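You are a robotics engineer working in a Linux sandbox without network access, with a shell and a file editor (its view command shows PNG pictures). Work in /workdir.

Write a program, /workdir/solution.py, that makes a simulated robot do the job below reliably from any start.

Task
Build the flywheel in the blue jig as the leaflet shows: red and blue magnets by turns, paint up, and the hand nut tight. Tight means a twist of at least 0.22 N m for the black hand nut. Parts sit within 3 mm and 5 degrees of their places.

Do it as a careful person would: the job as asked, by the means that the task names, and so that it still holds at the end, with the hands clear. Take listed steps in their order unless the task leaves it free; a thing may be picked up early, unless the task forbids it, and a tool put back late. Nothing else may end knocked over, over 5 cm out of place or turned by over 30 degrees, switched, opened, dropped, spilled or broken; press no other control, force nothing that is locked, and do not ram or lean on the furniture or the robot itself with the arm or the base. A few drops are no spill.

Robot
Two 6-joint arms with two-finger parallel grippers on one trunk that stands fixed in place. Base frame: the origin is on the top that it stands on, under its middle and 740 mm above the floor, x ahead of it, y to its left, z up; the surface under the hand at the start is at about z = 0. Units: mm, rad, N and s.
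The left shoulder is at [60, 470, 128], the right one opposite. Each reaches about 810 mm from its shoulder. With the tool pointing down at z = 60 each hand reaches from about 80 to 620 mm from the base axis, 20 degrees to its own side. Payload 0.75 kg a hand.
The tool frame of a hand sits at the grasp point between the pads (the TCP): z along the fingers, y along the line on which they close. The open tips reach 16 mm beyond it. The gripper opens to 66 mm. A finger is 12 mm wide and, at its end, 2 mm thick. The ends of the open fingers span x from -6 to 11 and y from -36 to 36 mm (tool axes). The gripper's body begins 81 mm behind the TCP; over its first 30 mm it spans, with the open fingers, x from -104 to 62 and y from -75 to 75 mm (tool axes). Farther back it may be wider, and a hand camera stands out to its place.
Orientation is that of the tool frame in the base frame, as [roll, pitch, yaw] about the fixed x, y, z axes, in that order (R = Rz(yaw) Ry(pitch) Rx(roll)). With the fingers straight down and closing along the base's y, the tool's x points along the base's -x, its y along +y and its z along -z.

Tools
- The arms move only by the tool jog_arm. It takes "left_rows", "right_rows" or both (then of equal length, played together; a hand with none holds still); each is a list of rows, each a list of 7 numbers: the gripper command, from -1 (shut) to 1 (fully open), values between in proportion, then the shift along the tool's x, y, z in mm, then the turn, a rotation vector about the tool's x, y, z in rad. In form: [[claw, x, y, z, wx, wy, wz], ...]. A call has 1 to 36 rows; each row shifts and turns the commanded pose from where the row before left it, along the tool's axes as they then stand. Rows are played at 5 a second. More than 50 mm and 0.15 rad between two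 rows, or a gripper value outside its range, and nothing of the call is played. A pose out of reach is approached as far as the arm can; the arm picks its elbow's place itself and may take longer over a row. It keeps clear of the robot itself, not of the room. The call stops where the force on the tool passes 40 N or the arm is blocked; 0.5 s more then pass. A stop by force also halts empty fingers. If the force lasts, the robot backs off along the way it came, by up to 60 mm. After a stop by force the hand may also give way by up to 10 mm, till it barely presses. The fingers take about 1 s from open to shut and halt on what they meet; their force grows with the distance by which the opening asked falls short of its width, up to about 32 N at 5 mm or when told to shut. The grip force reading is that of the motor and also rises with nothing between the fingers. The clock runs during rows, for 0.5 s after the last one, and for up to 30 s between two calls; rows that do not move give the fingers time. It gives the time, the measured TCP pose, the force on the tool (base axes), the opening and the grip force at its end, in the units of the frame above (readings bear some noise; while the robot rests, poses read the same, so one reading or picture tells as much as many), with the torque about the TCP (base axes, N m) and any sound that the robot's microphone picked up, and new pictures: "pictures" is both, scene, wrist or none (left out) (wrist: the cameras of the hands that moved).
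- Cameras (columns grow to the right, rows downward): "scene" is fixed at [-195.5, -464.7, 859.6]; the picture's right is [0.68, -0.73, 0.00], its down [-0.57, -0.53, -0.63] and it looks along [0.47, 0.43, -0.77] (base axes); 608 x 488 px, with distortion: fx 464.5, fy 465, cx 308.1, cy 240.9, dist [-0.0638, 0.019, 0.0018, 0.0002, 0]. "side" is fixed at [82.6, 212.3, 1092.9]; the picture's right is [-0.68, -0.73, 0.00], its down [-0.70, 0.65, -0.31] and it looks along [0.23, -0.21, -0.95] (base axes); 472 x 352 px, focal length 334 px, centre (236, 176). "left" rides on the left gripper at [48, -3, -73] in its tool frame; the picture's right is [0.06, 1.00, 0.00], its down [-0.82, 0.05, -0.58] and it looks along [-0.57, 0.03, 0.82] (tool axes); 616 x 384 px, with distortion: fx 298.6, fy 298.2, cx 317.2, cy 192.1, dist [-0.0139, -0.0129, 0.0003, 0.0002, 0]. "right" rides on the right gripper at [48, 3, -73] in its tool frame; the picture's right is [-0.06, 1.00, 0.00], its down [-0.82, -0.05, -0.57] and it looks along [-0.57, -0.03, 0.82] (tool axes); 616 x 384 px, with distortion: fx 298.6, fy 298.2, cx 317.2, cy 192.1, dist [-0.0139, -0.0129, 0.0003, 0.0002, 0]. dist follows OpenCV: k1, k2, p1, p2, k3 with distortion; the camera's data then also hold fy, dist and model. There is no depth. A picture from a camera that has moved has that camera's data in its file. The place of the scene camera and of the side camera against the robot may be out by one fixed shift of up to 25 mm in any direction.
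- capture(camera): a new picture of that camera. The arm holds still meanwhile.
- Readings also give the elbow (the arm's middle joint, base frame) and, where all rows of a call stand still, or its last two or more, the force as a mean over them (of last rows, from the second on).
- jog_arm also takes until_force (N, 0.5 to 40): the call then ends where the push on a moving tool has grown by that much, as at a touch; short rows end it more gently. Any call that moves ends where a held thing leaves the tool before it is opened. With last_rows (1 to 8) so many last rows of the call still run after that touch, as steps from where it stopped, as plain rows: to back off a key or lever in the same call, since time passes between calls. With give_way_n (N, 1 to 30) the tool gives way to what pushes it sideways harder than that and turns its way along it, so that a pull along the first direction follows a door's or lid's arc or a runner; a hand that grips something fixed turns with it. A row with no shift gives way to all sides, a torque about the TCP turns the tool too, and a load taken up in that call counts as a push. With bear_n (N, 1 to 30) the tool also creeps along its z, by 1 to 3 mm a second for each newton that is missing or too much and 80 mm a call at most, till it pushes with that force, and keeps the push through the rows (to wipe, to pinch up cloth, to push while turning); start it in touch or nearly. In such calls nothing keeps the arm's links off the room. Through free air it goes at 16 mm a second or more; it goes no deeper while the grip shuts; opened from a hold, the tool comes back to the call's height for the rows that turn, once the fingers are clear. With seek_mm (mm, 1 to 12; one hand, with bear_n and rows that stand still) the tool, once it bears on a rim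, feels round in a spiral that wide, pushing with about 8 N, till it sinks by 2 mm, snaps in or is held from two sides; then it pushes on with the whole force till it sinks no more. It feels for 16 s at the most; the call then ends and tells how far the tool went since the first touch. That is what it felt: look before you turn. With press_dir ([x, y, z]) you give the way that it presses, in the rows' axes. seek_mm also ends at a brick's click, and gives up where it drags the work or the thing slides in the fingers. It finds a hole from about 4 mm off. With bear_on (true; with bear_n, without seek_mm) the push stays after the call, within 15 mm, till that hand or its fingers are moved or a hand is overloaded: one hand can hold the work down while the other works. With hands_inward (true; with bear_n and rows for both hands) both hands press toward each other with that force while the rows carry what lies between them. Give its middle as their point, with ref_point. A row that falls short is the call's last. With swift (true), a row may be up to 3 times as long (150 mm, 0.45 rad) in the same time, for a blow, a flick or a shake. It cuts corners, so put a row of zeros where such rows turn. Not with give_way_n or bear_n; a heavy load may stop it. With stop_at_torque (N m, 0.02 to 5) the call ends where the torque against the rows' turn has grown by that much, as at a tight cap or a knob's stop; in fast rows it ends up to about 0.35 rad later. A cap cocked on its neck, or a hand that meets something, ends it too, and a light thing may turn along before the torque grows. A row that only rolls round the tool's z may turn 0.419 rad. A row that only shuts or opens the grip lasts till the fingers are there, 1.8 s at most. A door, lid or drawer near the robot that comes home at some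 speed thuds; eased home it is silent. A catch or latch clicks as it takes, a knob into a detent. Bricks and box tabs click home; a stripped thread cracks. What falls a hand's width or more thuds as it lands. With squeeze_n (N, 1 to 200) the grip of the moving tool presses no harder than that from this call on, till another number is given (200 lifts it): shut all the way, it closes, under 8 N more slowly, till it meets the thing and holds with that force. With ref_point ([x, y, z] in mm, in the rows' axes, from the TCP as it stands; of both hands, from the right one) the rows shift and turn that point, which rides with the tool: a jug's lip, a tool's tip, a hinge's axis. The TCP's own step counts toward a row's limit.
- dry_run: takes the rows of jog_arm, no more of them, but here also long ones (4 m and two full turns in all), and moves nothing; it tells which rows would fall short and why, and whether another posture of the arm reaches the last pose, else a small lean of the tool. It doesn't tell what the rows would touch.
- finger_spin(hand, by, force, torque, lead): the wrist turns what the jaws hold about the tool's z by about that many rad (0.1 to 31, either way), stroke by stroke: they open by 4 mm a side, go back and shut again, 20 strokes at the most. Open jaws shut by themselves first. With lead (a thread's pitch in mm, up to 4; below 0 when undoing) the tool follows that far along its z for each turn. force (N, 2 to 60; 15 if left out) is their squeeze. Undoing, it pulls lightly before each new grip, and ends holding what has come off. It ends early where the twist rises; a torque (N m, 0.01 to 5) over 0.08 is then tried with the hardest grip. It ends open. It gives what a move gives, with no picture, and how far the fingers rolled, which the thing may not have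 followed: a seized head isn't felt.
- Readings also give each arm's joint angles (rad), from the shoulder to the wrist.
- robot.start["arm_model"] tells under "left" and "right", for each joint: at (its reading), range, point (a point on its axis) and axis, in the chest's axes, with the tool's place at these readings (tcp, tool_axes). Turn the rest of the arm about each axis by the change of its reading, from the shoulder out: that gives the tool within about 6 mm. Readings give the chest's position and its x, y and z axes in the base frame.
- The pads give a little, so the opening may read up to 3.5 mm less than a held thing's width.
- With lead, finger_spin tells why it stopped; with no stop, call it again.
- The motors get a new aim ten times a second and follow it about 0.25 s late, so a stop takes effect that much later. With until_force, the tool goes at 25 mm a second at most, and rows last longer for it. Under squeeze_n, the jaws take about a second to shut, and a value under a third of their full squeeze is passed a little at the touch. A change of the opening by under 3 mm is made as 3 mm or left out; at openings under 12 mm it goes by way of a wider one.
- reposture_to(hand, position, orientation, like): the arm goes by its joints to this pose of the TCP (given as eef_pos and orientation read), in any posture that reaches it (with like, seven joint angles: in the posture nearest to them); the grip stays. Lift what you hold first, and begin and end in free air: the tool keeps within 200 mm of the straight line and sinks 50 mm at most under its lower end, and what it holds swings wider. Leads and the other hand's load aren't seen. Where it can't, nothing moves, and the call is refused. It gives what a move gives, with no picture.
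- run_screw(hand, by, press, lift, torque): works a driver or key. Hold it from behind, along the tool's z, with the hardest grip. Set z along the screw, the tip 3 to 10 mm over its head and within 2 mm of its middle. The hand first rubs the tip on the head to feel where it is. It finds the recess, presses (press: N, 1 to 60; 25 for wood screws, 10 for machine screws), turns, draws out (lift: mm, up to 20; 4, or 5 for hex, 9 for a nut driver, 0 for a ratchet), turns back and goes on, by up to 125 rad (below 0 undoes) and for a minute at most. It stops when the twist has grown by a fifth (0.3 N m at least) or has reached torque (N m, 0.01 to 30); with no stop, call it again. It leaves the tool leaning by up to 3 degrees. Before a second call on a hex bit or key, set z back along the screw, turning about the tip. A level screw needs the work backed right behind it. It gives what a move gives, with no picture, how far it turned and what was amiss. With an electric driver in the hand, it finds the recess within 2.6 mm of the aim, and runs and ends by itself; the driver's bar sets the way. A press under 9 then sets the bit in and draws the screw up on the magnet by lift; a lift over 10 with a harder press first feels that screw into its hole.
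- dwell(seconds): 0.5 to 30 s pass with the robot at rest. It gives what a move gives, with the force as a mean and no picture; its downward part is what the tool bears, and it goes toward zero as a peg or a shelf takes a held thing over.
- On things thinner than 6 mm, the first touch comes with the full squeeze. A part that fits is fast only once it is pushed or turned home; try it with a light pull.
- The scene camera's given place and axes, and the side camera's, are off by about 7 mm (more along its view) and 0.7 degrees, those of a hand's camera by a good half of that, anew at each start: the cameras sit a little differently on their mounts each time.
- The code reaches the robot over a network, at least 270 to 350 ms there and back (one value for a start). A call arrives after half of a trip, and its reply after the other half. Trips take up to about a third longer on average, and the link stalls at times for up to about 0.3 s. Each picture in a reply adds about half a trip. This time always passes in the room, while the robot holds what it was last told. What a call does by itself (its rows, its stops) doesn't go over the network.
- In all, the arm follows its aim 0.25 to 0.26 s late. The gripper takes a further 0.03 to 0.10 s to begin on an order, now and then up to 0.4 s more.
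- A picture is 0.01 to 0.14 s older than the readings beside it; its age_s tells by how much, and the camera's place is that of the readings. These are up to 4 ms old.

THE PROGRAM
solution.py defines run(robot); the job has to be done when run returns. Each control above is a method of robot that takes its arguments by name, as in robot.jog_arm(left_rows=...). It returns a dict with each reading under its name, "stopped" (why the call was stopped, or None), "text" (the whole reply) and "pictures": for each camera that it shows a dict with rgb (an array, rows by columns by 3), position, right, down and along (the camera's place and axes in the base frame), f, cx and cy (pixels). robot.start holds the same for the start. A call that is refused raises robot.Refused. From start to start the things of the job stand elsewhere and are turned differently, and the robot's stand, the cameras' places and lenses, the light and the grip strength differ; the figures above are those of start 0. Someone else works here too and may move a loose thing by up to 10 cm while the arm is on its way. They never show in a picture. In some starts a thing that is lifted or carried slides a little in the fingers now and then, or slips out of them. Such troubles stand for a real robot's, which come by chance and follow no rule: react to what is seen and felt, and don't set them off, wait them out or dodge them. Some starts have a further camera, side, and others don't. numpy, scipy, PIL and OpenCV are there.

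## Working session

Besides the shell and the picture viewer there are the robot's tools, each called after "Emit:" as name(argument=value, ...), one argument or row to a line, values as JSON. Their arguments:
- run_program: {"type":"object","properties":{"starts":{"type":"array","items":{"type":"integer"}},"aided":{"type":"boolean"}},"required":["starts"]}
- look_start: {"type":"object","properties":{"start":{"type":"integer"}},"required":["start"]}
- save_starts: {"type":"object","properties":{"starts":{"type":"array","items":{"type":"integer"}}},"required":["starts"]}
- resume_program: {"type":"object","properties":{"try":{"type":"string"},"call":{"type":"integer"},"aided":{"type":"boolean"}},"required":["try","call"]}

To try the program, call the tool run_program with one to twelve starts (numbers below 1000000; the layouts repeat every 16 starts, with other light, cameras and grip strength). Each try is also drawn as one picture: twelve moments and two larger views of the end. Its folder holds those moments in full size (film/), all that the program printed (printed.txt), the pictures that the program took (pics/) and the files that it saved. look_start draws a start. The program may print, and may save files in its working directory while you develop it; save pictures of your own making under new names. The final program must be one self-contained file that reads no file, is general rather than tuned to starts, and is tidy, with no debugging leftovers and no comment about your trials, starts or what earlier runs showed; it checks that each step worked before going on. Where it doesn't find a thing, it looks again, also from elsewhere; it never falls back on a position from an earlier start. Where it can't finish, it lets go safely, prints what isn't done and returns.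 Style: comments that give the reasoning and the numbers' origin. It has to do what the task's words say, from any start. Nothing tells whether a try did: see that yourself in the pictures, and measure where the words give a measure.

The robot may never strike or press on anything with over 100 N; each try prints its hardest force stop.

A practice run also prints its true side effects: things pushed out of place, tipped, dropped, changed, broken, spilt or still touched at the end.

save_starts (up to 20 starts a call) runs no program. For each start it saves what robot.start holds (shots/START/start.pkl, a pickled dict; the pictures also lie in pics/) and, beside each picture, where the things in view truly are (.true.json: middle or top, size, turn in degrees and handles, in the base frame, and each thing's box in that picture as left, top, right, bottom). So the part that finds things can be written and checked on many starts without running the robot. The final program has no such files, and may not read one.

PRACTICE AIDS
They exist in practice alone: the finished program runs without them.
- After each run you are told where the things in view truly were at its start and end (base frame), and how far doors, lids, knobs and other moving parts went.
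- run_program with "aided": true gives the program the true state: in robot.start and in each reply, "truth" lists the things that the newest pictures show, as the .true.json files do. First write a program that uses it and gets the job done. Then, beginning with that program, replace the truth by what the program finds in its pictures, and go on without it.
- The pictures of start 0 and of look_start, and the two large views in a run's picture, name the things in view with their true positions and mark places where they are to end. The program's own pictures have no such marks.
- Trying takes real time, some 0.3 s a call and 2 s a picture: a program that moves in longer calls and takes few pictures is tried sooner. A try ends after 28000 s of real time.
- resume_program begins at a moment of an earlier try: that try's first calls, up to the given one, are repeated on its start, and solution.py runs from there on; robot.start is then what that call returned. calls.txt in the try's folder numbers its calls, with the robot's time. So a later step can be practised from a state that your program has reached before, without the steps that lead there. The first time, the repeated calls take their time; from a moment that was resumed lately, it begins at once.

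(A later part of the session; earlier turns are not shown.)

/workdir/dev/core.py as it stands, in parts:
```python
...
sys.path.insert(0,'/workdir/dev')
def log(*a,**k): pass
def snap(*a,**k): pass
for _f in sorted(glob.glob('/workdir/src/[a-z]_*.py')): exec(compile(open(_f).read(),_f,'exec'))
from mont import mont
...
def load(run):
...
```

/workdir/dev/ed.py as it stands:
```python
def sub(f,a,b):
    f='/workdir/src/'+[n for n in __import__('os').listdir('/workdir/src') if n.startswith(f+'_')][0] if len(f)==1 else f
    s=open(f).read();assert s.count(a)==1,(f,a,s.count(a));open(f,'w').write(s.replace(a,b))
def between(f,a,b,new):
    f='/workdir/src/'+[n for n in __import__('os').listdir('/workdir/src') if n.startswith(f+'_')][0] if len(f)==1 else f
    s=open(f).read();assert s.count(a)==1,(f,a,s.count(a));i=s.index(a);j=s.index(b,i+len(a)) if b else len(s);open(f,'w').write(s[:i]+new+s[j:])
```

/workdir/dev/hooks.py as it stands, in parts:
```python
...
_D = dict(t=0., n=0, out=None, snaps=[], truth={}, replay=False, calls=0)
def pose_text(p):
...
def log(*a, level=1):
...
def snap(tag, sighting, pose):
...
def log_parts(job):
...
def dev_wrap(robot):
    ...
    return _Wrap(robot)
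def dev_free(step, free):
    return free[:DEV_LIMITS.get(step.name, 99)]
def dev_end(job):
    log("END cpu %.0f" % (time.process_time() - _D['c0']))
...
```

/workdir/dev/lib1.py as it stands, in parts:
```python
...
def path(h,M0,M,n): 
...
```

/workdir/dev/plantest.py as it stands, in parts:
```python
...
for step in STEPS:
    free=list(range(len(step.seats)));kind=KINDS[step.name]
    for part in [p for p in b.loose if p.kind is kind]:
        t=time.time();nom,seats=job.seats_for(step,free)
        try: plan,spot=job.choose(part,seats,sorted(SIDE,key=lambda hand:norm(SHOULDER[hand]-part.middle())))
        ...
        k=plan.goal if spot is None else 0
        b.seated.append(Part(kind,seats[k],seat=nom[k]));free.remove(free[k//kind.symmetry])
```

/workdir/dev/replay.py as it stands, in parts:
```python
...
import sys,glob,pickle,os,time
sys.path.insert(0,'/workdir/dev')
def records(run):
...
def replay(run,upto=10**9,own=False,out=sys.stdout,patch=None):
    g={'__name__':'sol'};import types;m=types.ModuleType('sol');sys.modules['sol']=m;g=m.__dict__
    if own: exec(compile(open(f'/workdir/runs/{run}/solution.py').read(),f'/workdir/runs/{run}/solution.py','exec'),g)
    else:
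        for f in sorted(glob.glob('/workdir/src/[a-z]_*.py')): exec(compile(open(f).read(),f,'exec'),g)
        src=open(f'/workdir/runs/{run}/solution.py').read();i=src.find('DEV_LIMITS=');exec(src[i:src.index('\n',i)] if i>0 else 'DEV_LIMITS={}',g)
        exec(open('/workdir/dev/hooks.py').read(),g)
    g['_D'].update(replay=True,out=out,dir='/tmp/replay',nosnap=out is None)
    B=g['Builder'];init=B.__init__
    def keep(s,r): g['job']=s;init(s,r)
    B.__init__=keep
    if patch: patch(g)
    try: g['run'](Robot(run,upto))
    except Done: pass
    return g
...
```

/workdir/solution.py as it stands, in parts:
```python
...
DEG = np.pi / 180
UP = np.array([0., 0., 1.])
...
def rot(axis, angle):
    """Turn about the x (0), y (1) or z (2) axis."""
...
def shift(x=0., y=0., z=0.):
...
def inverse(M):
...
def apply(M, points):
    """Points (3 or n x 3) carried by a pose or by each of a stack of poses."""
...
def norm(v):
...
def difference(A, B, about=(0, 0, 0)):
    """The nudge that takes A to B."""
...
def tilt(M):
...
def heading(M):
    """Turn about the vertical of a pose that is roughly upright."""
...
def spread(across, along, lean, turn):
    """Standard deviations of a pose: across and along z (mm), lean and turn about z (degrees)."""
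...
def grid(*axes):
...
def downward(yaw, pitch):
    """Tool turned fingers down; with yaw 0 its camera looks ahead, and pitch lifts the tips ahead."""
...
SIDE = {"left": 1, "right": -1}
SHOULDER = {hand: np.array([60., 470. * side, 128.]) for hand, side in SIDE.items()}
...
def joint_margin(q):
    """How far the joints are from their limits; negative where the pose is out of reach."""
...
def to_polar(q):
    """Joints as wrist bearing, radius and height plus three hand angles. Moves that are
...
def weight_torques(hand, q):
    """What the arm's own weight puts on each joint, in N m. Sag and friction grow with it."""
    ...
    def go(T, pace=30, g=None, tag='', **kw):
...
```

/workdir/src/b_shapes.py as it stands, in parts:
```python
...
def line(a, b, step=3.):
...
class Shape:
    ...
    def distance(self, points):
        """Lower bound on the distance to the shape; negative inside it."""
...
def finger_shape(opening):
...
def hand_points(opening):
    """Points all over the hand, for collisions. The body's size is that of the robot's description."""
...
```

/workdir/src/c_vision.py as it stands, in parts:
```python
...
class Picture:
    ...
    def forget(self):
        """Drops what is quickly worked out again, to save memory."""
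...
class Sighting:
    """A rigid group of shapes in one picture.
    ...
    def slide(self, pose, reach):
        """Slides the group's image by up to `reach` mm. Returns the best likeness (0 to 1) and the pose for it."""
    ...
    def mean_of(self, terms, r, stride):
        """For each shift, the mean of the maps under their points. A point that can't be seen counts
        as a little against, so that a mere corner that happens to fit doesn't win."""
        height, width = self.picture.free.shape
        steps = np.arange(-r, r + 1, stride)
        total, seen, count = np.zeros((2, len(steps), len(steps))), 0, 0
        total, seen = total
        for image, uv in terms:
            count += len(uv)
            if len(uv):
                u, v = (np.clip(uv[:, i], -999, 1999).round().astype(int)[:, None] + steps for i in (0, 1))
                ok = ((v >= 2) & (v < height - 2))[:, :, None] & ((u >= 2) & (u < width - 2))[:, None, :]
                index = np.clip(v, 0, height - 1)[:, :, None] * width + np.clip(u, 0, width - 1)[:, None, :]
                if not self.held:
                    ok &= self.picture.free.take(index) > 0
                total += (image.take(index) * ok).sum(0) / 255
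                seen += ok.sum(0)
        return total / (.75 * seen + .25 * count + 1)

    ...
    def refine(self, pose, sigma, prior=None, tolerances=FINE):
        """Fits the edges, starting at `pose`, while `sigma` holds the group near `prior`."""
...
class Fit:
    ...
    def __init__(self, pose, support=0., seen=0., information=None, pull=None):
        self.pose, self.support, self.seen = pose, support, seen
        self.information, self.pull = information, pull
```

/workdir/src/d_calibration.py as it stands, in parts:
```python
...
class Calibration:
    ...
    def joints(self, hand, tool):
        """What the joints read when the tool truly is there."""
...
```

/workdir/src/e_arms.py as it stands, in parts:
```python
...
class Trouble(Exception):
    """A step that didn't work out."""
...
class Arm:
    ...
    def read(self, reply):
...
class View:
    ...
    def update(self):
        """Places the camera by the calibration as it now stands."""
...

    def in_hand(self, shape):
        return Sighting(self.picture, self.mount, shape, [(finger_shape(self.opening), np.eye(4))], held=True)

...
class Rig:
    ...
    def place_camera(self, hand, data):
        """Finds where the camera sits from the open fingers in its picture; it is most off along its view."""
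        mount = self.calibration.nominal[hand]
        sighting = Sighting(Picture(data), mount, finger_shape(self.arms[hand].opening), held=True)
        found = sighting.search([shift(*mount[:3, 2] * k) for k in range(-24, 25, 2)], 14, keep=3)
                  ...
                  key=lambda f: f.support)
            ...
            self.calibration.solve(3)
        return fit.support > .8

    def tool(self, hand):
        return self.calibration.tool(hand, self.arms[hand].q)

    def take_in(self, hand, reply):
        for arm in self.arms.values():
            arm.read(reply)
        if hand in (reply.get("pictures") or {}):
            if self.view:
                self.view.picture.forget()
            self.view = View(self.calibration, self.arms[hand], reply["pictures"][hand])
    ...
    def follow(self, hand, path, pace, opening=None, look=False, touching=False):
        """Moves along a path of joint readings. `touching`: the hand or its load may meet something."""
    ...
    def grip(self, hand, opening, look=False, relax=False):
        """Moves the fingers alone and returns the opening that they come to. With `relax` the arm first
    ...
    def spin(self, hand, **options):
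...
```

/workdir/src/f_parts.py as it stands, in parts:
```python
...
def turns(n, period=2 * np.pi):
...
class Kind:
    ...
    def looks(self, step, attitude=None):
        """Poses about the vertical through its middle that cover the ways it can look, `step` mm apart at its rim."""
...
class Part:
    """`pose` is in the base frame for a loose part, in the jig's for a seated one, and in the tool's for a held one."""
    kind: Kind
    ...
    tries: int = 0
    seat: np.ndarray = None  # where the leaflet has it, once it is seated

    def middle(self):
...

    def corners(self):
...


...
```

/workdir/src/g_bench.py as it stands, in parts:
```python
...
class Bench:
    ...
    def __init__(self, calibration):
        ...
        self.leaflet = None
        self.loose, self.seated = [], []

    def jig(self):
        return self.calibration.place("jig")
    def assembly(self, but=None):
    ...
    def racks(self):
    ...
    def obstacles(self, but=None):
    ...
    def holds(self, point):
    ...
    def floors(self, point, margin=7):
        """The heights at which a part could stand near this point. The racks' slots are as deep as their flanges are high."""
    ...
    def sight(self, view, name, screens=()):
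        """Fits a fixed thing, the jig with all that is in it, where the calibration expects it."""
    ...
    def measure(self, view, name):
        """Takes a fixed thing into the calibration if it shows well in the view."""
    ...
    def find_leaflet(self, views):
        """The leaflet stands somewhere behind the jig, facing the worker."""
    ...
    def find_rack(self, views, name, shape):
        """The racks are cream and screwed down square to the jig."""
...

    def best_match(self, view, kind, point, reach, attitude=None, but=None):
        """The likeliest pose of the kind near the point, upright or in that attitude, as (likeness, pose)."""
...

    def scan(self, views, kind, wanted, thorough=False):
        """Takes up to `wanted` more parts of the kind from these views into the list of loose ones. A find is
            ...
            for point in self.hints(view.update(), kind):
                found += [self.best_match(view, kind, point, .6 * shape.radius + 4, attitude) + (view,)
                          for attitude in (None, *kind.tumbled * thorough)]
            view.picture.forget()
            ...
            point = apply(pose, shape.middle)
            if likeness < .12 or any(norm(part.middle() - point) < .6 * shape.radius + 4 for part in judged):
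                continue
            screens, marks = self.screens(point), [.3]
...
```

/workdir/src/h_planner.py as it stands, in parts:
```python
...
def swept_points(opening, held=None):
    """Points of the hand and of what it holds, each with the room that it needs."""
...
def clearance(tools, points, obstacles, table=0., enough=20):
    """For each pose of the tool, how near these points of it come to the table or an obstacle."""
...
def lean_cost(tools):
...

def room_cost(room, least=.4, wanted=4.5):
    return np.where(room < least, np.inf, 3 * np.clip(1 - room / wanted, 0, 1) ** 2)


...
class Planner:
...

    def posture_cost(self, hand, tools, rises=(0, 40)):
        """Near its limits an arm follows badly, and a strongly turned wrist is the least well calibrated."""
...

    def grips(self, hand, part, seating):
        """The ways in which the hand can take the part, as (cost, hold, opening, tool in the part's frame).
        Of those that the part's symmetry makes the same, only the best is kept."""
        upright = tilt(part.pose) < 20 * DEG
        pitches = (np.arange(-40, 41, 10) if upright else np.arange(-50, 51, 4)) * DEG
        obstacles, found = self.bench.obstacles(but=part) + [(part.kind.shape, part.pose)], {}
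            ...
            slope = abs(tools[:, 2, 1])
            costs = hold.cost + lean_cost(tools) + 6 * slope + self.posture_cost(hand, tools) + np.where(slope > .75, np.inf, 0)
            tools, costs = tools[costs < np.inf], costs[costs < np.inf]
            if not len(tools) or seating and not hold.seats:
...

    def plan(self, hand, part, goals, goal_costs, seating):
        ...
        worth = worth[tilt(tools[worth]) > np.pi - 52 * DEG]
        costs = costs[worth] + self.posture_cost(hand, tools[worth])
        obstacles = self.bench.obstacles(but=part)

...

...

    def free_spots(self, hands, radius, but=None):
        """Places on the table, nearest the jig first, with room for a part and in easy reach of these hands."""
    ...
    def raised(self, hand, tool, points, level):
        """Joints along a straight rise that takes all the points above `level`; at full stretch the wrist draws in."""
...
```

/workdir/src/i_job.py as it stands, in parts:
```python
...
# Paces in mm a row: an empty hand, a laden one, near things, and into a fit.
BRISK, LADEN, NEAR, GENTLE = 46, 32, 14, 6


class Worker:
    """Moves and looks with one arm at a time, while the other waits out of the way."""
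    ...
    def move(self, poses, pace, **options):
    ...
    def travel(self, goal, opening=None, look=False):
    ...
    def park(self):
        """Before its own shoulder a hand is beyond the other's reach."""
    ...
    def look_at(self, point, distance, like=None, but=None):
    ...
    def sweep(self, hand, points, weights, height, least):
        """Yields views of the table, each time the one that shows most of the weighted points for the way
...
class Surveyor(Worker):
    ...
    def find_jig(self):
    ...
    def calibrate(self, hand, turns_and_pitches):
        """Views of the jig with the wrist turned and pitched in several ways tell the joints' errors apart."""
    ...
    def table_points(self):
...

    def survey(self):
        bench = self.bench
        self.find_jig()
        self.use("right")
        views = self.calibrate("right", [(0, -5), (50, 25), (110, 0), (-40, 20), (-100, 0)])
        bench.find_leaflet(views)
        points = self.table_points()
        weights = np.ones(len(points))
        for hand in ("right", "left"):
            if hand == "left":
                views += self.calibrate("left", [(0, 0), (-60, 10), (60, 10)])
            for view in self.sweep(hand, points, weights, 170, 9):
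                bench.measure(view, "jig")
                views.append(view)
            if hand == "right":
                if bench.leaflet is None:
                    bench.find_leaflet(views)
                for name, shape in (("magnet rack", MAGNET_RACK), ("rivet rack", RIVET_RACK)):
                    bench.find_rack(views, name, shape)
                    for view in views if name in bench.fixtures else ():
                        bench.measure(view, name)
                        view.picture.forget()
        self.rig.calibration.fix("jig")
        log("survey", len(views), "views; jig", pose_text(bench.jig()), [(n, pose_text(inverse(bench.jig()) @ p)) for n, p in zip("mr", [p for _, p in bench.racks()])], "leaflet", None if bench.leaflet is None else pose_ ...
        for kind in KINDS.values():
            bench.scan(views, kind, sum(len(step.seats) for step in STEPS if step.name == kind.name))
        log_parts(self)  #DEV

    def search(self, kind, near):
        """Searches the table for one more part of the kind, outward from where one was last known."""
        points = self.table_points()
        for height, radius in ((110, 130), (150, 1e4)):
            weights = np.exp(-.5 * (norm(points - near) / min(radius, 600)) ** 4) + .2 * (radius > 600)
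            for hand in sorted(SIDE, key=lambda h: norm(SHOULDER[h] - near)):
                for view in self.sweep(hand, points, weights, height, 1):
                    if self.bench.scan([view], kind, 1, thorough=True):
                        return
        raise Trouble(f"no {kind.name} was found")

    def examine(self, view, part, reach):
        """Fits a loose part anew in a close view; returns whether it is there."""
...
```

```bash
cd /workdir/dev; cat > /tmp/e2.py <<'EOF'
import sys; sys.path.insert(0,'/workdir/dev')
from ed import *
# vision helper
sub('c',"        total, seen, count = np.zeros((2, len(steps), len(steps))), 0, 0\n        total, seen = total\n","        (total, seen), count = np.zeros((2, len(steps), len(steps))), 0\n")
sub('c','''        return fit


class Fit:''','''        return fit

    def best(self, poses, reach, sigma, keep=3):
        """The fit that the picture supports best, from the likeliest of these poses."""
        fits = [self.refine(pose, sigma, tolerances=COARSE[3:]) for _, pose in self.search(poses, reach, keep)]
        fit = max(fits, key=lambda f: f.support)
        fit.likeness = self.slide(fit.pose, .1)[0]
        return fit


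class Fit:''')
sub('c',"        self.information, self.pull = information, pull","        self.information, self.pull, self.likeness = information, pull, 0.")
sub('e','''    def in_hand(self, shape):
        return Sighting(self.picture, self.mount, shape, [(finger_shape(self.opening), np.eye(4))], held=True)''',
'''    def in_hand(self, shape, screens):
        screens = [(finger_shape(self.opening), np.eye(4))] + [(s, inverse(self.tool) @ pose) for s, pose in screens]
        return Sighting(self.picture, self.mount, shape, screens, held=True)''')
# parts
sub('f',"    seat: np.ndarray = None  # where the leaflet has it, once it is seated\n","""    hold: Hold = None  # while it is held
    seat: np.ndarray = None  # where the leaflet has it, once it is set in
    checked: bool = False  # it has been seen to sit there
""")
# planner
between('h',"    def posture_cost(","    def grips(",'''    def posture_cost(self, hand, tools, rises=(0, 40), burden=0.):
        """Near its limits an arm follows badly, and a strongly turned wrist is the least well calibrated.
        The shoulder stalls at about 12 N m, of which `burden` comes from the load."""
        q = self.calibration.joints(hand, shift(z=np.array(rises))[:, None] @ tools)
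        margin = joint_margin(q).min(0)
        folded = np.clip(1 - to_polar(q[0])[:, 1] / 200, 0, 1)
        strain = np.maximum(weight_torques(hand, q[0])[:, 1] + burden - 10, 0) / 1.6
        return np.where((margin < .06) | (strain > 1), np.inf, 3 * np.clip(1 - margin / .4, 0, 1) ** 2 + 8 * folded ** 2
                        + 3 * strain ** 2 + .5 * (q[0, :, 5] / np.pi) ** 2 + .3 * q[0, :, 3] ** 2)

''')
sub('h','''        upright = tilt(part.pose) < 20 * DEG
''','''        if part.hold:
            return [(0, part.hold, part.hold.width, inverse(part.pose))] * (part.hold.seats or not seating)
        upright, burden = tilt(part.pose) < 20 * DEG, shoulder_load(hand, part.kind, part.pose)
''')
sub('h','''            costs = hold.cost + lean_cost(tools) + 6 * slope + self.posture_cost(hand, tools) + np.where(slope > .75, np.inf, 0)
''','''            costs = hold.cost + lean_cost(tools) + 6 * slope + self.posture_cost(hand, tools, burden=burden)
            costs[slope > .75] = np.inf
''')
sub('h',"        costs = costs[worth] + self.posture_cost(hand, tools[worth])\n","""        if not len(worth):
            return None
        burdens = shoulder_load(hand, part.kind, goals)[worth % len(goals)]
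        costs = costs[worth] + self.posture_cost(hand, tools[worth], burden=burdens)
""")
sub('h',"def room_cost(","""def shoulder_load(hand, kind, poses):
    return 9.81e-3 * kind.mass * norm((poses[..., :3, 3] - SHOULDER[hand])[..., :2])


def room_cost(""")
between('g',"    def best_match(","    def scan(",'''    def standings(self, kind, point, attitude):
        """Poses that cover the ways a part may look at this point, upright or in that attitude."""
        return [shift(*point[:2], z) @ turn for z in self.floors(point) for turn in kind.looks(5, attitude)]

''')
sub('g','''                found += [self.best_match(view, kind, point, .6 * shape.radius + 4, attitude) + (view,)
                          for attitude in (None, *kind.tumbled * thorough)]''','''                sighting = view.sighting(shape, self.screens(point))
                found += [sighting.search(self.standings(kind, point, attitude), .6 * shape.radius + 4)[0] + (view,)
                          for attitude in (None, *kind.tumbled * thorough)]''')
sub('g',"        self.loose, self.seated = [], []\n","        self.loose, self.seated = [], []\n        self.mistaken = []  # parts that a closer look didn't bear out\n")
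sub('g',"            if likeness < .12 or any(norm(part.middle() - point) < .6 * shape.radius + 4 for part in judged):\n",
"""            done = judged + [part for part in self.mistaken if part.kind is kind and part.likeness > likeness - .1]
            if likeness < .12 or any(norm(part.middle() - point) < .6 * shape.radius + 4 for part in done):
""")
between('i',"    def survey(self):",None,'''    def survey(self):
        bench = self.bench
        self.find_jig()
        views = self.calibrate("right", [(0, -5), (50, 25), (110, 0), (-40, 20), (-100, 0)])
        for aside in (0, -90, 90):
            if bench.leaflet is None:
                views.append(self.look_at(apply(bench.jig(), (185, aside, 20)), 300, downward(0, 25 * DEG)))
                bench.find_leaflet(views[-1:])
        points = self.table_points()
        weights = np.ones(len(points))
        for hand in ("right", "left"):
            if hand == "left":
                views += self.calibrate("left", [(0, 0), (-60, 10), (60, 10)])
            for view in self.sweep(hand, points, weights, 170, 9):
                bench.measure(view, "jig")
                views.append(view)
            if hand == "right":
                for name, shape in (("magnet rack", MAGNET_RACK), ("rivet rack", RIVET_RACK)):
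                    bench.find_rack(views, name, shape)
                    for view in views if name in bench.fixtures else ():
                        bench.measure(view, name)
                        view.picture.forget()
        self.rig.calibration.fix("jig")
        log("survey", len(views), "views; jig", pose_text(bench.jig()), [(n, pose_text(inverse(bench.jig()) @ p)) for n, p in zip("mr", [p for _, p in bench.racks()])], "leaflet", None if bench.leaflet is None else pose_text(inverse(bench.jig()) @ bench.leaflet))  #DEV
        for kind in KINDS.values():
            bench.scan(views, kind, sum(len(step.seats) for step in STEPS if step.name == kind.name))
        log_parts(self)  #DEV

    def search(self, kind, near, radius):
        """Searches the table within about that radius of a point for one more part of the kind."""
        points = self.table_points()
        weights = np.exp(-.5 * (norm(points - near) / radius) ** 4)
        hands = sorted(SIDE, key=lambda hand: norm(SHOULDER[hand] - near) - 200 * (hand == self.hand))
        for hand in hands:
            if weights.sum() > 6:
                for view in self.sweep(hand, points, weights, 130, 1.5):
                    for part in self.bench.scan([view], kind, 1, thorough=True):
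                        log("  found", kind.name, "%.2f" % part.likeness, pose_text(part.pose))  #DEV
                        return True
        return False

    def refit(self, view, part, poses, reach, turn):
        """The best fit of a loose part from these poses. Far from the jig the calibration may be out by
        some mm in height, which the apparent size of all but the smallest parts shows."""
        shape = part.kind.shape
        sighting = view.update().sighting(shape, self.bench.screens(part.middle(), part))
        pose = sighting.search(poses, reach)[0][1]
        large = shape.radius > 30
        poses = [shift(z=z) @ pose for z in ((-3, 0, 3) if large else (0,))]
        fit = sighting.best(poses, 4, spread(2, 2 if large else 1, 1, turn))
        log("   fit", part.kind.name, "%.2f %.2f %.2f" % (fit.likeness, fit.support, fit.seen), pose_text(fit.pose), pose_text(difference(part.pose, fit.pose, shape.middle)))  #DEV
        snap("fit " + part.kind.name, sighting, fit.pose)  #DEV
        return fit

    def examine(self, view, part):
        """Fits a loose part anew in a close view; returns whether it is there."""
        kind, fits = part.kind, []
        for attitude in (None, *kind.tumbled):
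            poses = self.bench.standings(kind, part.middle(), attitude) + [part.pose] * (attitude is None)
            fits.append(self.refit(view, part, poses, 14 + .2 * kind.shape.radius, 6))
            if fits[-1].likeness * fits[-1].support > .45:
                break
        fit = max(fits, key=lambda f: f.likeness * f.support)
        if fit.likeness * fit.support < .25 or fit.support < .6:
            return False
        part.pose, part.likeness = fit.pose, 1 + fit.likeness
        return True


class Handler(Surveyor):
    """Takes parts up and puts them down."""

    def feel(self, first=False):
        """Measures the held part in the newest picture. It may have slid, or swung about the pads."""
        held, shape = self.held, self.held.kind.shape
        sighting = self.rig.view.update().in_hand(shape, self.bench.screens(apply(self.tool(), held.middle())))
        loose = np.array([1, .3, 1, 4 * DEG, 3 * DEG, 3 * DEG])
        fit = sighting.refine(held.pose, loose if first else loose / 2.5, tolerances=COARSE[3:])
        if first or fit.support < held.likeness - .07:
            pads = shift(PAD_MIDDLE, 0, TIP - 3)
            swings = [pads @ rot(1, a * DEG) @ rot(0, b * DEG) @ inverse(pads) @ held.pose
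                      for a, b in grid(range(-12, 13, 4), (-5, -2.5, 0, 2.5, 5) if shape.radius > 30 else [0])]
            other = sighting.best(swings, 4, loose)
            log("    searched %.2f vs %.2f" % (other.support, fit.support), level=2)  #DEV
            fit = other if other.support > fit.support + .05 else fit
        log("   feel %.2f %.2f" % (fit.support, fit.seen), pose_text(difference(held.pose, fit.pose, shape.middle)))  #DEV
        snap("feel " + held.kind.name, sighting, fit.pose)  #DEV
        if fit.support > .45:
            held.pose, held.likeness = fit.pose, fit.support

    def pick(self, part, plan):
        kind = part.kind
        grasp = part.pose @ plan.grip
        tips = apply(grasp, hand_points(plan.opening))[:, 2].min()
        rise = part.corners()[:, 2].max() + 10 - tips
        self.travel(shift(z=rise) @ grasp, plan.opening, look=True)
        fit = self.refit(self.rig.view, part, [part.pose], 5, 2)
        if fit.support < .5:
            raise Trouble(f"the {kind.name} has gone")
        part.pose = fit.pose
        grasp = part.pose @ plan.grip
        self.move([shift(z=rise - 4) @ grasp, grasp], NEAR)
        miss = difference(self.tool(), grasp, (0, 0, TIP))[:3]
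        if norm(miss) > 4:
            raise Trouble("the fingers met something")
        if norm(miss) > 1.3:
            self.move(grasp, NEAR)
        before = self.tool()
        width = self.rig.grip(self.hand, 0, relax=True)
        log("   grip %.1f of %.1f" % (width, plan.hold.width), "off", pose_text(difference(np.eye(4), inverse(grasp) @ before, (0, 0, TIP))), "moved", pose_text(difference(np.eye(4), inverse(before) @ self.tool(), (0, 0, TIP))))  #DEV
        # The pads give, so the opening may read up to 3.5 mm short.
        if not max(plan.hold.width - 4, .8) < width < plan.hold.width + 3:
            raise Trouble(f"the fingers didn't close on the {kind.name}")
        # The pads centre the part along their closing line.
        in_hand = inverse(before) @ part.pose
        in_hand = shift(y=(inverse(plan.grip) - in_hand)[1] @ np.r_[plan.grip[:3, 3], 1]) @ in_hand
        self.bench.loose.remove(part)
        self.held = Part(kind, in_hand, tries=part.tries, hold=plan.hold)
        self.arm.load = [(5, self.held.middle(), kind.mass)]
        self.move(shift(z=28) @ self.tool(), NEAR, look=True)
        self.feel(first=True)

    def withdraw(self):
        """Rises straight up till the hand, with its fingers open, and its load are over all that is near."""
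        tool, points = self.tool(), swept_points(FULL_OPENING, self.held)
        tops = [apply(pose, shape.corners)[:, 2].max() for shape, pose in self.bench.obstacles()
                if shape.distance(apply(inverse(pose), tool[:3, 3] * (1, 1, 0) + UP)) < 40]
        level = min(max(tops, default=0), STUD_TOP + 15) + 12
        self.rig.follow(self.hand, self.planner.raised(self.hand, tool, points, max(level, 40)), NEAR)

    def release(self):
        opening, self.held = self.held.hold.width + RELEASE + .5, None
        self.rig.grip(self.hand, opening, relax=True)
        self.withdraw()

    def aim(self, pose):
        """The tool's pose that puts the held part there."""
        return pose @ inverse(self.held.pose)

    def put_down(self, pose):
        held = self.held
        self.travel(self.aim(shift(z=15) @ pose), look=True)
        self.feel()
        # Aiming a little too low makes sure that the part stands before it is let go.
        self.move([self.aim(shift(z=z) @ pose) for z in (8, -2)], GENTLE, touching=True)
        log("   put down", pose_text(difference(pose, self.tool() @ held.pose)))  #DEV
        self.bench.loose.append(Part(held.kind, shift(*(self.tool() @ held.pose - pose)[:2, 3]) @ pose, 2, held.tries))
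        self.release()


class Builder(Handler):
    """Follows the leaflet."""

    def sight_jig(self, view=None):
        """Where the jig is by the newest picture, for the arm as it stands now."""
        view = self.rig.view
        screens = [(self.held.kind.shape, view.update().tool @ self.held.pose)] if self.held else []
        sighting, fit = self.bench.sight(view, "jig", screens)
        log("   jig %.2f %.2f" % (fit.support, fit.seen), pose_text(difference(self.bench.jig(), fit.pose, (0, 0, 45))))  #DEV
        snap("jig", sighting, fit.pose)  #DEV
        return fit.pose if fit.support > .4 else self.bench.jig()

    def misplacement(self, seat):
        """Measures both the held part and the seat; returns where the seat is, and the part's nudge from it."""
        self.feel()
        place = self.sight_jig() @ seat
        log("   over", pose_text(difference(place, self.tool() @ self.held.pose)))  #DEV
        return place, difference(place, self.tool() @ self.held.pose)

    def release_height(self, place):
        """How far over its seat the held part is when the fingers can go no deeper."""
        heights = np.arange(0, self.held.kind.entry - 2, .5)
        rooms = clearance(self.aim(shift(z=heights) @ place), swept_points(self.held.hold.width + RELEASE),
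                          [(shape, self.bench.jig() @ pose) for shape, pose in self.bench.assembly()])
        return heights[np.argmax(rooms >= min(1, rooms.max()))]

    def insert(self, seat):
        """Brings the held part into the mouth of its fit. Where it sits up on the edge, it is lifted and
        tried a little aside. Returns where the seat is."""
        kind = self.held.kind
        self.travel(self.aim(self.bench.jig() @ shift(z=kind.hover) @ seat), look=True)
        place, miss = self.misplacement(seat)
        for aside in PECKS:
            for _ in range(3):
                heights = max(miss[2] - 4, kind.entry + 4), kind.entry + 4
                self.move([self.aim(shift(z=z) @ place) for z in heights], NEAR, look=True)
                place, miss = self.misplacement(seat)
                if norm(miss[:2]) < 1.5 and norm(miss[3:]) < 1.5 * DEG:
                    break
            inside = max(kind.entry - 5, 0)
            self.move([self.aim(shift(*aside, z) @ place) for z in (kind.entry + 2, inside)], GENTLE, touching=True, look=True)
            self.feel()
            miss = difference(place, self.tool() @ self.held.pose)
            log("   entered", pose_text(miss), "of", inside)  #DEV
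            if miss[2] < inside + 2.5:
                return shift(*aside) @ place
        raise Trouble(f"the {kind.name} won't go in")

    def set_in(self, seat, nominal):
        kind, tries = self.held.kind, self.held.tries
        place = self.insert(seat)
        if kind.name == "nut":
            return self.screw_on(seat, nominal)
        height = self.release_height(place)
        self.move(self.aim(shift(z=height or -1) @ place), GENTLE, touching=True)
        log("   down", pose_text(difference(place, self.tool() @ self.held.pose)), "of", height)  #DEV
        self.bench.seated.append(Part(kind, seat, tries=tries, seat=nominal))
        self.release()

    def screw_on(self, seat, nominal):
        kind, self.held = self.held.kind, None
        self.bench.seated.append(Part(kind, seat, seat=nominal))
        for _ in range(5):
            reply = self.rig.spin(self.hand, by=31, force=20, torque=.35, lead=1.25)
            log(reply["text"], pose_text(inverse(self.bench.jig()) @ self.tool()))  #DEV
            if reply["stopped"]:
                break
        self.rig.grip(self.hand, 50)
        self.withdraw()

    def check(self, part):
        """Looks at a part that has been set in; returns its fit, in the jig's frame."""
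        bench, kind = self.bench, part.kind
        middle = apply(bench.jig(), part.middle())
        view = self.look_at(middle, 135 + kind.shape.radius, but=part)
        bench.seated.remove(part)
        _, jig = bench.sight(view, "jig", [(kind.shape, bench.jig() @ part.pose)])
        sighting = Sighting(view.picture, inverse(jig.pose) @ view.picture.pose, kind.shape, bench.assembly())
        bench.seated.append(part)
        fit = sighting.best([shift(z=z) @ part.pose for z in np.arange(0, kind.entry + 2, 2)], 1.5, spread(.5, 2, 1.5, 3))
        log("   check jig %.2f" % jig.support, pose_text(difference(bench.jig(), jig.pose, (0, 0, 45))), "part %.2f %.2f %.2f" % (fit.likeness, fit.support, fit.seen), pose_text(difference(part.seat, fit.pose)))  #DEV
        snap("check " + kind.name, sighting, fit.pose)  #DEV
        return fit

    def settle(self, part):
        fit = self.check(part)
        part.checked = True
        if fit.support > .5:
            part.pose = shift(*fit.pose[:2, 3], part.seat[2, 3]) @ rot(2, heading(fit.pose))

    def free_seats(self, step):
        """The step's free seats in each turn that fits: as the leaflet has them, and as the guide really offers them."""
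        taken = [part.seat for part in self.bench.seated if part.kind.name == step.name]
        free = [seat for seat in step.seats if all(norm((seat - other)[:3, 3]) > 1 for other in taken)]
        free = free[:max(DEV_LIMITS.get(step.name, 99) - len(taken), 0)]  #DEV
        nominal = (np.reshape(free, (-1, 1, 4, 4)) @ turns(KINDS[step.name].symmetry)).reshape(-1, 4, 4)
        for guide in self.bench.seated:
            if guide.kind.name == step.guide:
                offset = guide.pose @ inverse(guide.seat)
                return nominal, shift(*offset[:2, 3]) @ rot(2, heading(offset)) @ nominal
        return nominal, nominal

    def choose(self, part, seats, hands):
        """The plan for a part: straight into a seat, or else to a place on the table from where it can go there."""
        kind = part.kind
        goals = self.bench.jig() @ shift(z=kind.drop) @ seats
        order = np.arange(len(seats)) // kind.symmetry * (.6 if kind.name == "rivet" else 0)
        plans = [self.planner.plan(hand, part, goals, order, seating=True) for hand in hands]
        direct = min((plan for plan in plans if plan), key=lambda plan: plan.cost + (plan.hand == "left"), default=None)
        if direct and direct.cost < 7 + 3 * part.tries + 10 * (kind.name == "rivet"):
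            return direct, None
        for hand in hands:
            spots = self.planner.free_spots({hand, "right"}, kind.shape.radius, part)
            poses = (shift(*spots.T)[:, None] @ turns(18)).reshape(-1, 4, 4)
            costs = np.repeat(np.arange(len(spots)) * .3, 18)
            plan = self.planner.plan(hand, part, poses, costs, seating=False) if len(spots) else None
            if plan and (not direct or plan.cost < direct.cost - 3):
                return plan, poses[plan.goal]
        if not direct:
            raise Trouble(f"the {kind.name} can't be reached")
        return direct, None

    def fetch(self, step):
        """Takes up a part for the step, if it is where it was last seen."""
        kind, bench = KINDS[step.name], self.bench
        if not any(part.kind is kind for part in bench.loose) and not self.search(kind, bench.jig()[:3, 3], 600):
            raise Trouble(f"no {kind.name} was found")
        part = max((part for part in bench.loose if part.kind is kind), key=lambda p: p.likeness - p.tries / 3)
        seats = self.free_seats(step)[1]
        plan, _ = self.choose(part, seats, sorted(SIDE, key=lambda hand: norm(SHOULDER[hand] - part.middle())))
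        log("PART", kind.name, pose_text(part.pose), plan.hand, "cost %.1f" % plan.cost)  #DEV
        self.use(plan.hand)
        if not self.examine(self.look_at(part.middle(), 135 + kind.shape.radius, part.pose @ plan.grip, part), part):
            bench.loose.remove(part)
            bench.mistaken.append(part)
            self.search(kind, part.middle(), 120)
            return
        plan, spot = self.choose(part, seats, [self.hand])
        log("   plan cost %.1f" % plan.cost, "lean %.0f" % (180 - tilt(part.pose @ plan.grip) / DEG), "opening", plan.opening, "goal", plan.goal if spot is None else pose_text(spot))  #DEV
        part.tries += 1
        self.pick(part, plan)

    def deliver(self, step):
        """Sets the held part in, or puts it down for a better grip."""
        nominal, seats = self.free_seats(step)
        plan, spot = self.choose(self.held, seats, [self.hand])
        log("   deliver cost %.1f" % plan.cost, "goal", pose_text(seats[plan.goal]) if spot is None else "spot " + pose_text(spot))  #DEV
        if spot is None:
            self.set_in(seats[plan.goal], nominal[plan.goal])
        else:
            self.put_down(spot)

    def recover(self):
        """Gets the hand clear after a trouble, and keeps hold of the part if it is still there."""
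        held = self.held
        if held and self.rig.grip(self.hand, 0) < max(held.hold.width - 4, .8):
            self.held, self.arm.load = None, []
            self.withdraw()
            self.search(held.kind, self.tool()[:3, 3] * (1, 1, 0), 120)
        else:
            if not held and not self.arm.asked:
                self.rig.grip(self.hand, self.arm.opening + 2 * RELEASE, relax=True)
            self.withdraw()

    def advance(self, step):
        """Does the next thing that the step needs. Returns whether the step was done already."""
        unchecked = [part for part in self.bench.seated if not part.checked]
        if self.held:
            self.deliver(step)
        elif unchecked:
            self.settle(unchecked[0])
        elif len(self.free_seats(step)[0]):
            self.fetch(step)
        else:
            return True
        return False

    def build(self):
        for step in STEPS:
            troubled = False
            for _ in range(8 * len(step.seats) + 12):
                dev_checkpoint(self, troubled)  #DEV
                try:
                    if troubled:
                        troubled = False
                        self.recover()
                    elif self.advance(step):
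                        break
                except Trouble as trouble:
                    log("TROUBLE", trouble)  #DEV
                    troubled = True
            else:
                raise Trouble(f"the {step.name} isn't in")


def run(robot):
    robot = dev_wrap(robot)  #DEV
    builder = Builder(robot)
    try:
        if not dev_resume(builder):  #DEV
            builder.survey()  #DEV
        builder.survey()  #FINAL
        builder.build()
        print("The flywheel is built.")
    except Trouble as trouble:
        print("Not done:", trouble)
    builder.park()
    dev_end(builder)  #DEV
''')
sub('i',"BRISK, LADEN, NEAR, GENTLE = 46, 32, 14, 6\n","""BRISK, LADEN, NEAR, GENTLE = 46, 32, 14, 6
# Where a part is tried, aside of where its fit seems to be (mm): the fits' mouths catch it from about 1 mm off.
PECKS = [(0, 0), (0, 0), (1.2, 0), (-1.2, 0), (0, 1.2), (0, -1.2)]
""")
EOF
python3 /tmp/e2.py
cat > /workdir/build.py <<'EOF'
"""python3 build.py [final] [name=count ...] [resume=RUN:CALL]"""
import glob,sys,re
src=''.join(open(f).read() for f in sorted(glob.glob('/workdir/src/[a-z]_*.py')))
L=src.splitlines(True)
if 'final' in sys.argv:
    src=''.join(l.replace('  #FINAL','') for l in L if not l.rstrip().endswith('#DEV'))
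else:
    src=''.join(l for l in L if not l.rstrip().endswith('#FINAL'))
    opt=dict(a.split('=') for a in sys.argv[1:] if '=' in a);res=opt.pop('resume',None)
    lim={k.replace('_',' '):int(v) for k,v in opt.items()}
    src+='\n\nDEV_LIMITS=%r\n'%lim+open('/workdir/dev/hooks.py').read()
    if res:
        import base64,zlib
        run,call=res.split(':');f=glob.glob(f'/workdir/runs/{run}*/ck/{int(call):04d}.pkl')[0]
        src+='\n_D["resume"]=%r\n'%base64.b64encode(zlib.compress(open(f,'rb').read())).decode()
compile(src,'solution.py','exec')
open('/workdir/solution.py','w').write(src);print(len(src.splitlines()),'lines')
EOF
cat >> hooks.py <<'EOF'
def _state(job):
    c, b = job.rig.calibration, job.bench
    def part(p):
        d = dict(p.__dict__); d['kind'] = p.kind.name; d['hold'] = p.hold and p.kind.holds.index(p.hold); return d
    return dict(calls=_D['calls'], cal=dict(c.__dict__), arms={h: dict(a.__dict__) for h, a in job.rig.arms.items()},
                fixtures=list(b.fixtures), leaflet=b.leaflet, lists={k: [part(p) for p in v] for k, v in b.__dict__.items() if isinstance(v, list)},
                held=job.held and part(job.held), job={k: v for k, v in job.__dict__.items() if k not in ('robot', 'rig', 'bench', 'planner', 'held')})
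def dev_checkpoint(job, troubled):
    if troubled or _D['replay']: return
    os.makedirs('ck', exist_ok=True); pickle.dump(_state(job), open('ck/%04d.pkl' % _D['calls'], 'wb'))
def dev_load(job, s):
    def part(d):
        k = KINDS[d['kind']]; p = Part(k, None); p.__dict__.update(d); p.kind = k; p.hold = None if d['hold'] is None else k.holds[d['hold']]; return p
    job.rig.calibration.__dict__.update(s['cal']); _D['calls'] = s['calls']
    for h, a in job.rig.arms.items(): a.__dict__.update(s['arms'][h])
    job.bench.fixtures = {n: {'jig': JIG, 'magnet rack': MAGNET_RACK, 'rivet rack': RIVET_RACK}[n] for n in s['fixtures']}
    job.bench.leaflet = s['leaflet']
    for k, v in s['lists'].items(): setattr(job.bench, k, [part(d) for d in v])
    job.held = s['held'] and part(s['held']); job.__dict__.update(s['job'])
def dev_resume(job):
    if 'state' in _D: s = _D['state']
    elif 'resume' in _D:
        import base64, zlib
        s = pickle.loads(zlib.decompress(base64.b64decode(_D['resume'])))
    else: return False
    dev_load(job, s); return True
EOF
python3 - <<'EOF'
import sys; sys.path.insert(0,'/workdir/dev')
from ed import *
sub('/workdir/dev/hooks.py','''def dev_free(step, free):
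    return free[:DEV_LIMITS.get(step.name, 99)]
''','')
sub('/workdir/dev/replay.py',"exec(compile(open(f).read(),f,'exec'),g)\n        src","exec(compile(''.join('\\n' if l.rstrip().endswith('#FINAL') else l for l in open(f)),f,'exec'),g)\n        src")
EOF
cat off.py; ls /workdir/runs/011_start0; head -5 /workdir/runs/011_start0/calls.txt
```

```text
from core import *
NAMES={'flywheel cup':'cup','flywheel hub':'hub','steel rivet':'rivet','magnet cage':'cage','red magnet':'red magnet','blue magnet':'blue magnet','magnet liner':'liner','clamp bar':'bar','hand nut':'nut','black hand nut':'nut'}
COUNT={'rivet':6,'red magnet':4,'blue magnet':4}
class Fake: pass
def truths(d):
    T={}
    for r in [d['start']]+d['log']:
        for t in r.get('truth',[]): T[(t['name'],tuple(t['centre']))]=t
    return list(T.values())
def setup(s):
    d=load(s);rb=Fake();rb.start=d['start'];rig=Rig(rb);b=Bench(rig.calibration)
    for h in SIDE: assert rig.place_camera(h,d['start']['pictures'][h])
    sup,pose=b.spot_jig(Picture(d['start']['pictures']['scene']));print(s,'jig from scene %.2f'%sup,pose[:2,3],heading(pose)/DEG)
    b.add_fixture('jig',JIG,pose)
    views=[]
    for r in d['log']:
        if r['tag']=='odd': continue
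        a=rig.arms[r['hand']];a.read(r);views.append(View(rig.calibration,a,r['pictures'][r['hand']]));views[-1].tag=r['tag']
    jv=[v for v in views if v.tag=='jig'];k=min(2,len(jv)-1);jv=jv[k:]+jv[:k]
    n=[b.measure(v,'jig') for v in jv+[v for v in views if v.tag!='jig']]
    right=[v for v in views if v.hand=='right'];b.find_leaflet(right)
    for name,shape in(('magnet rack',MAGNET_RACK),('rivet rack',RIVET_RACK)):
        b.find_rack(right,name,shape)
        if name in b.fixtures: n+=[b.measure(v,name) for v in right]
    rig.calibration.fix('jig')
    for v in views: v.picture.forget()
    print('  ',sum(n),'fits',[(inverse(b.jig())@p)[:2,3].round(1) for _,p in b.racks()+b.furniture()[-1:]])
    return d,rig,b,views
if __name__=='__main__':
  for s in map(int,sys.argv[1:]):
    t=time.time();d,rig,b,views=setup(s);t1=time.time();T=truths(d)
    for kind in KINDS.values():
        n=COUNT.get(kind.name,1);got=b.scan(views,kind,n+3);tt=[x for x in T if NAMES[x['name']]==kind.name];out=[]
        b.loose=[p for p in b.loose if not any(p is g for g in got[n:])]
        for p in got:
            e=min([norm(p.middle()[:2]-x['centre'][:2]) for x in tt],default=-1)
            out.append('%.2f'%p.likeness+('' if 0<=e<15 else '?' if e<0 else '!(%d,%d)'%tuple(p.middle()[:2])))
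        miss=[(x['centre'],x['tilt']) for x in tt if not any(norm(p.middle()[:2]-x['centre'][:2])<15 for p in got)]
        print('   ',kind.name,*out,'MISSED %s'%miss if miss else '',end=';')
    print('\n   time %.1f %.1f'%(t1-t,time.time()-t1))
calls.txt
film
film.png
out.txt
pics
printed.txt
replies.pkl
snaps
solution.py
1 4.2 s jog_arm
2 7.3 s jog_arm
3 10.6 s jog_arm
4 14.3 s jog_arm
5 20.0 s jog_arm
```

```bash
cd /workdir/dev; export OMP_NUM_THREADS=1; sed -i 's/free=list(range(len(step.seats)));kind/DEV_LIMITS={};kind/; s/job.seats_for(step,free)/job.free_seats(step)/; s/;free.remove(free\[k\/\/kind.symmetry\])//' plantest.py; sed -i "s/exec(compile(open(_f).read(),_f,'exec'))/exec(compile(''.join('\\\\n' if l.rstrip().endswith('#FINAL') else l for l in open(_f)),_f,'exec'))/" core.py; (python3 plantest.py 0 > /tmp/p0.txt 2>&1 &) ; python3 plantest.py 10 2>&1 | cut -c1-170; cat /tmp/p0.txt | cut -c1-170
```

```text
10 jig from scene 0.88 [300.28 -99.98] 0.6069685776037101
   19 fits [array([   9.7, -190. ]), array([  25. , -335.2]), array([227.7,  56.5])]
910 lookouts 0.15
Traceback (most recent call last):
  File "/workdir/dev/plantest.py", line 10, in <module>
    t=time.time();nom,seats=job.free_seats(step)
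                            ~~~~~~~~~~~~~~^^^^^^
  File "/workdir/src/i_job.py", line 363, in free_seats
    free = free[:max(DEV_LIMITS.get(step.name, 99) - len(taken), 0)]  #DEV
                     ^^^^^^^^^^
NameError: name 'DEV_LIMITS' is not defined
0 jig from scene 0.93 [329.72  -5.51] -0.5943473857397082
   18 fits [array([  10.2, -189.9]), array([  25.6, -334.7]), array([234.9,  -1.9])]
885 lookouts 0.14
Traceback (most recent call last):
  File "/workdir/dev/plantest.py", line 10, in <module>
    t=time.time();nom,seats=job.free_seats(step)
                            ~~~~~~~~~~~~~~^^^^^^
  File "/workdir/src/i_job.py", line 363, in free_seats
    free = free[:max(DEV_LIMITS.get(step.name, 99) - len(taken), 0)]  #DEV
                     ^^^^^^^^^^
NameError: name 'DEV_LIMITS' is not defined
```

```bash
cd /workdir/dev; export OMP_NUM_THREADS=1; sed -i 's/^def log(\*a,\*\*k): pass/DEV_LIMITS={}\ndef log(*a,**k): pass/' core.py; (python3 plantest.py 0 > /tmp/p0.txt 2>&1 &) ; python3 plantest.py 10 2>&1 | cut -c1-170; sleep 2; cat /tmp/p0.txt | cut -c1-170
```

```text
10 jig from scene 0.88 [300.28 -99.98] 0.6069685776037101
   19 fits [array([   9.7, -190. ]), array([  25. , -335.2]), array([227.7,  56.5])]
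910 lookouts 0.13
cup (256.6 59.6 -0.5 t0.0 h170.0) right cost 3.2 lean 10 13.3 1  top 122 t 0.19 0.03 0.02
hub (469.2 -33.2 -0.0 t0.0 h153.2) right cost 1.3 lean 10 41 0  top 130 t 0.06 0.02 0.04
rivet (466.1 -320.2 -0.0 t0.0 h0.0) right cost 1.1 lean 0 21 23  top 134 t 0.10 0.02 0.03
rivet (295.0 -510.1 -0.0 t0.0 h0.0) right cost 1.1 lean 0 21 13  top 86 t 0.09 0.02 0.02
rivet (339.0 -526.7 -0.0 t0.0 h0.0) right cost 1.1 lean 0 21 1  top 110 t 0.08 0.02 0.02
rivet (200.6 -232.1 -0.0 t0.0 h0.0) right cost 1.1 lean 0 21 8  top 110 t 0.14 0.02 0.02
rivet (197.8 -350.9 -0.0 t0.0 h0.0) right cost 1.2 lean 0 21 9  top 110 t 0.11 0.03 0.02
rivet (660.1 -289.4 -0.0 t0.0 h0.0) right cost 3.2 lean 30 21 10 (162.9 -90.1 0.0 t0.0 h-160.0) top 111 t 0.08 0.18 0.04
cage (250.7 340.5 -0.0 t0.0 h16.9) left cost 2.7 lean 10 12 1  top 138 t 0.05 0.03 0.04
red magnet (314.3 -252.8 5.0 t0.0 h0.0) right cost 1.4 lean 0 16.2 0  top 110 t 0.03 0.03 0.02
red magnet (398.1 -252.3 5.0 t0.0 h0.0) right cost 1.4 lean 0 16.2 2  top 109 t 0.03 0.03 0.01
red magnet (205.6 -170.1 -0.0 t0.0 h115.2) right cost 1.4 lean 0 16.2 1  top 109 t 0.02 0.03 0.01
red magnet (347.9 -189.0 -0.0 t0.0 h14.4) right cost 1.6 lean 0 16.2 0  top 136 t 0.03 0.03 0.04
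blue magnet (397.3 -307.6 5.0 t0.0 h0.0) right cost 1.4 lean 0 16.2 3  top 110 t 0.03 0.03 0.01
blue magnet (295.5 -365.5 -0.0 t0.0 h-57.6) right cost 1.4 lean 0 16.2 0  top 112 t 0.02 0.03 0.03
blue magnet (370.9 -354.1 -0.0 t0.0 h28.8) right cost 1.4 lean 0 16.2 0  top 110 t 0.02 0.02 0.02
blue magnet (183.6 -284.5 -0.0 t0.0 h158.4) right cost 1.4 lean 0 16.2 0  top 109 t 0.02 0.03 0.01
liner (423.5 154.7 -0.0 t0.0 h0.0) left cost 2.3 lean 10 17.4 1  top 133 t 0.17 0.03 0.05
bar (477.6 -232.9 -0.0 t0.0 h116.1) right cost 0.1 lean 0 34 0  top 116 t 0.06 0.03 0.04
nut (548.9 -395.0 -0.0 t0.0 h0.0) right cost 0.1 lean 0 44.5 1  top 123 t 0.01 0.03 0.02
0 jig from scene 0.93 [329.72  -5.51] -0.5943473857397082
   18 fits [array([  10.2, -189.9]), array([  25.6, -334.7]), array([234.9,  -1.9])]
885 lookouts 0.13
cup (130.0 106.3 -0.5 t0.0 h120.0) left cost 0.9 lean 10 13.3 1  top 130 t 0.20 0.02 0.04
hub (369.2 197.2 -0.0 t0.0 h38.3) left cost 0.0 lean 0 41 0  top 130 t 0.06 0.03 0.04
rivet (107.2 -271.3 -0.0 t0.0 h0.0) right cost 1.4 lean 0 21 19  top 115 t 0.10 0.03 0.03
rivet (386.8 -387.9 -0.0 t0.0 h0.0) right cost 1.1 lean 0 21 11  top 90 t 0.09 0.02 0.02
rivet (498.4 -241.7 -0.0 t0.0 h0.0) right cost 1.4 lean 0 21 19  top 115 t 0.10 0.02 0.02
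rivet (216.7 -389.9 -0.0 t0.0 h0.0) right cost 1.2 lean 0 21 10  top 90 t 0.09 0.02 0.02
rivet (245.7 -334.3 -0.0 t0.0 h0.0) right cost 1.2 lean 0 21 22  top 115 t 0.10 0.03 0.03
rivet (503.3 -373.9 -0.0 t0.0 h0.0) right cost 1.2 lean 0 21 23  top 115 t 0.06 0.02 0.02
cage (340.4 345.9 -0.0 t0.0 h28.1) left cost 1.9 lean 0 12 0  top 138 t 0.05 0.02 0.04
red magnet (225.7 -102.0 -0.0 t0.0 h100.8) right cost 1.4 lean 0 16.2 2  top 114 t 0.02 0.03 0.01
red magnet (396.4 -156.3 5.0 t0.0 h0.0) right cost 1.4 lean 0 16.2 2  top 114 t 0.03 0.03 0.01
red magnet (311.0 -156.2 5.0 t0.0 h0.0) right cost 1.7 lean 10 16.2 0  top 117 t 0.03 0.03 0.02
red magnet (119.4 -25.6 -0.0 t0.0 h172.8) right cost 5.9 lean 30 16.2 0  top 141 t 0.02 0.04 0.09
blue magnet (353.8 -212.3 5.0 t0.0 h0.0) right cost 1.4 lean 0 16.2 3  top 114 t 0.02 0.03 0.01
blue magnet (476.8 -210.6 -0.0 t0.0 h-72.0) right cost 1.8 lean 10 16.2 2  top 113 t 0.02 0.03 0.01
blue magnet (308.1 -254.9 -0.0 t0.0 h-14.4) right cost 1.9 lean 0 16.2 1  top 115 t 0.02 0.03 0.02
blue magnet (184.4 -240.8 -0.0 t0.0 h-100.8) right cost 4.9 lean 20 16.2 0  top 146 t 0.01 0.03 0.05
liner (572.4 55.6 -0.0 t0.0 h0.0) left cost 3.3 lean 20 17.4 1  top 134 t 0.09 0.16 0.05
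bar (480.2 -89.6 -0.0 t0.0 h29.0) right cost 0.4 lean 10 34 0  top 123 t 0.04 0.03 0.04
nut (480.5 -320.3 -0.0 t0.0 h15.0) right cost 0.1 lean 0 44.5 1  top 127 t 0.01 0.03 0.01
```

```bash
cd /workdir; python3 build.py rivet=2 red_magnet=1 blue_magnet=1
```

```text
2223 lines
```

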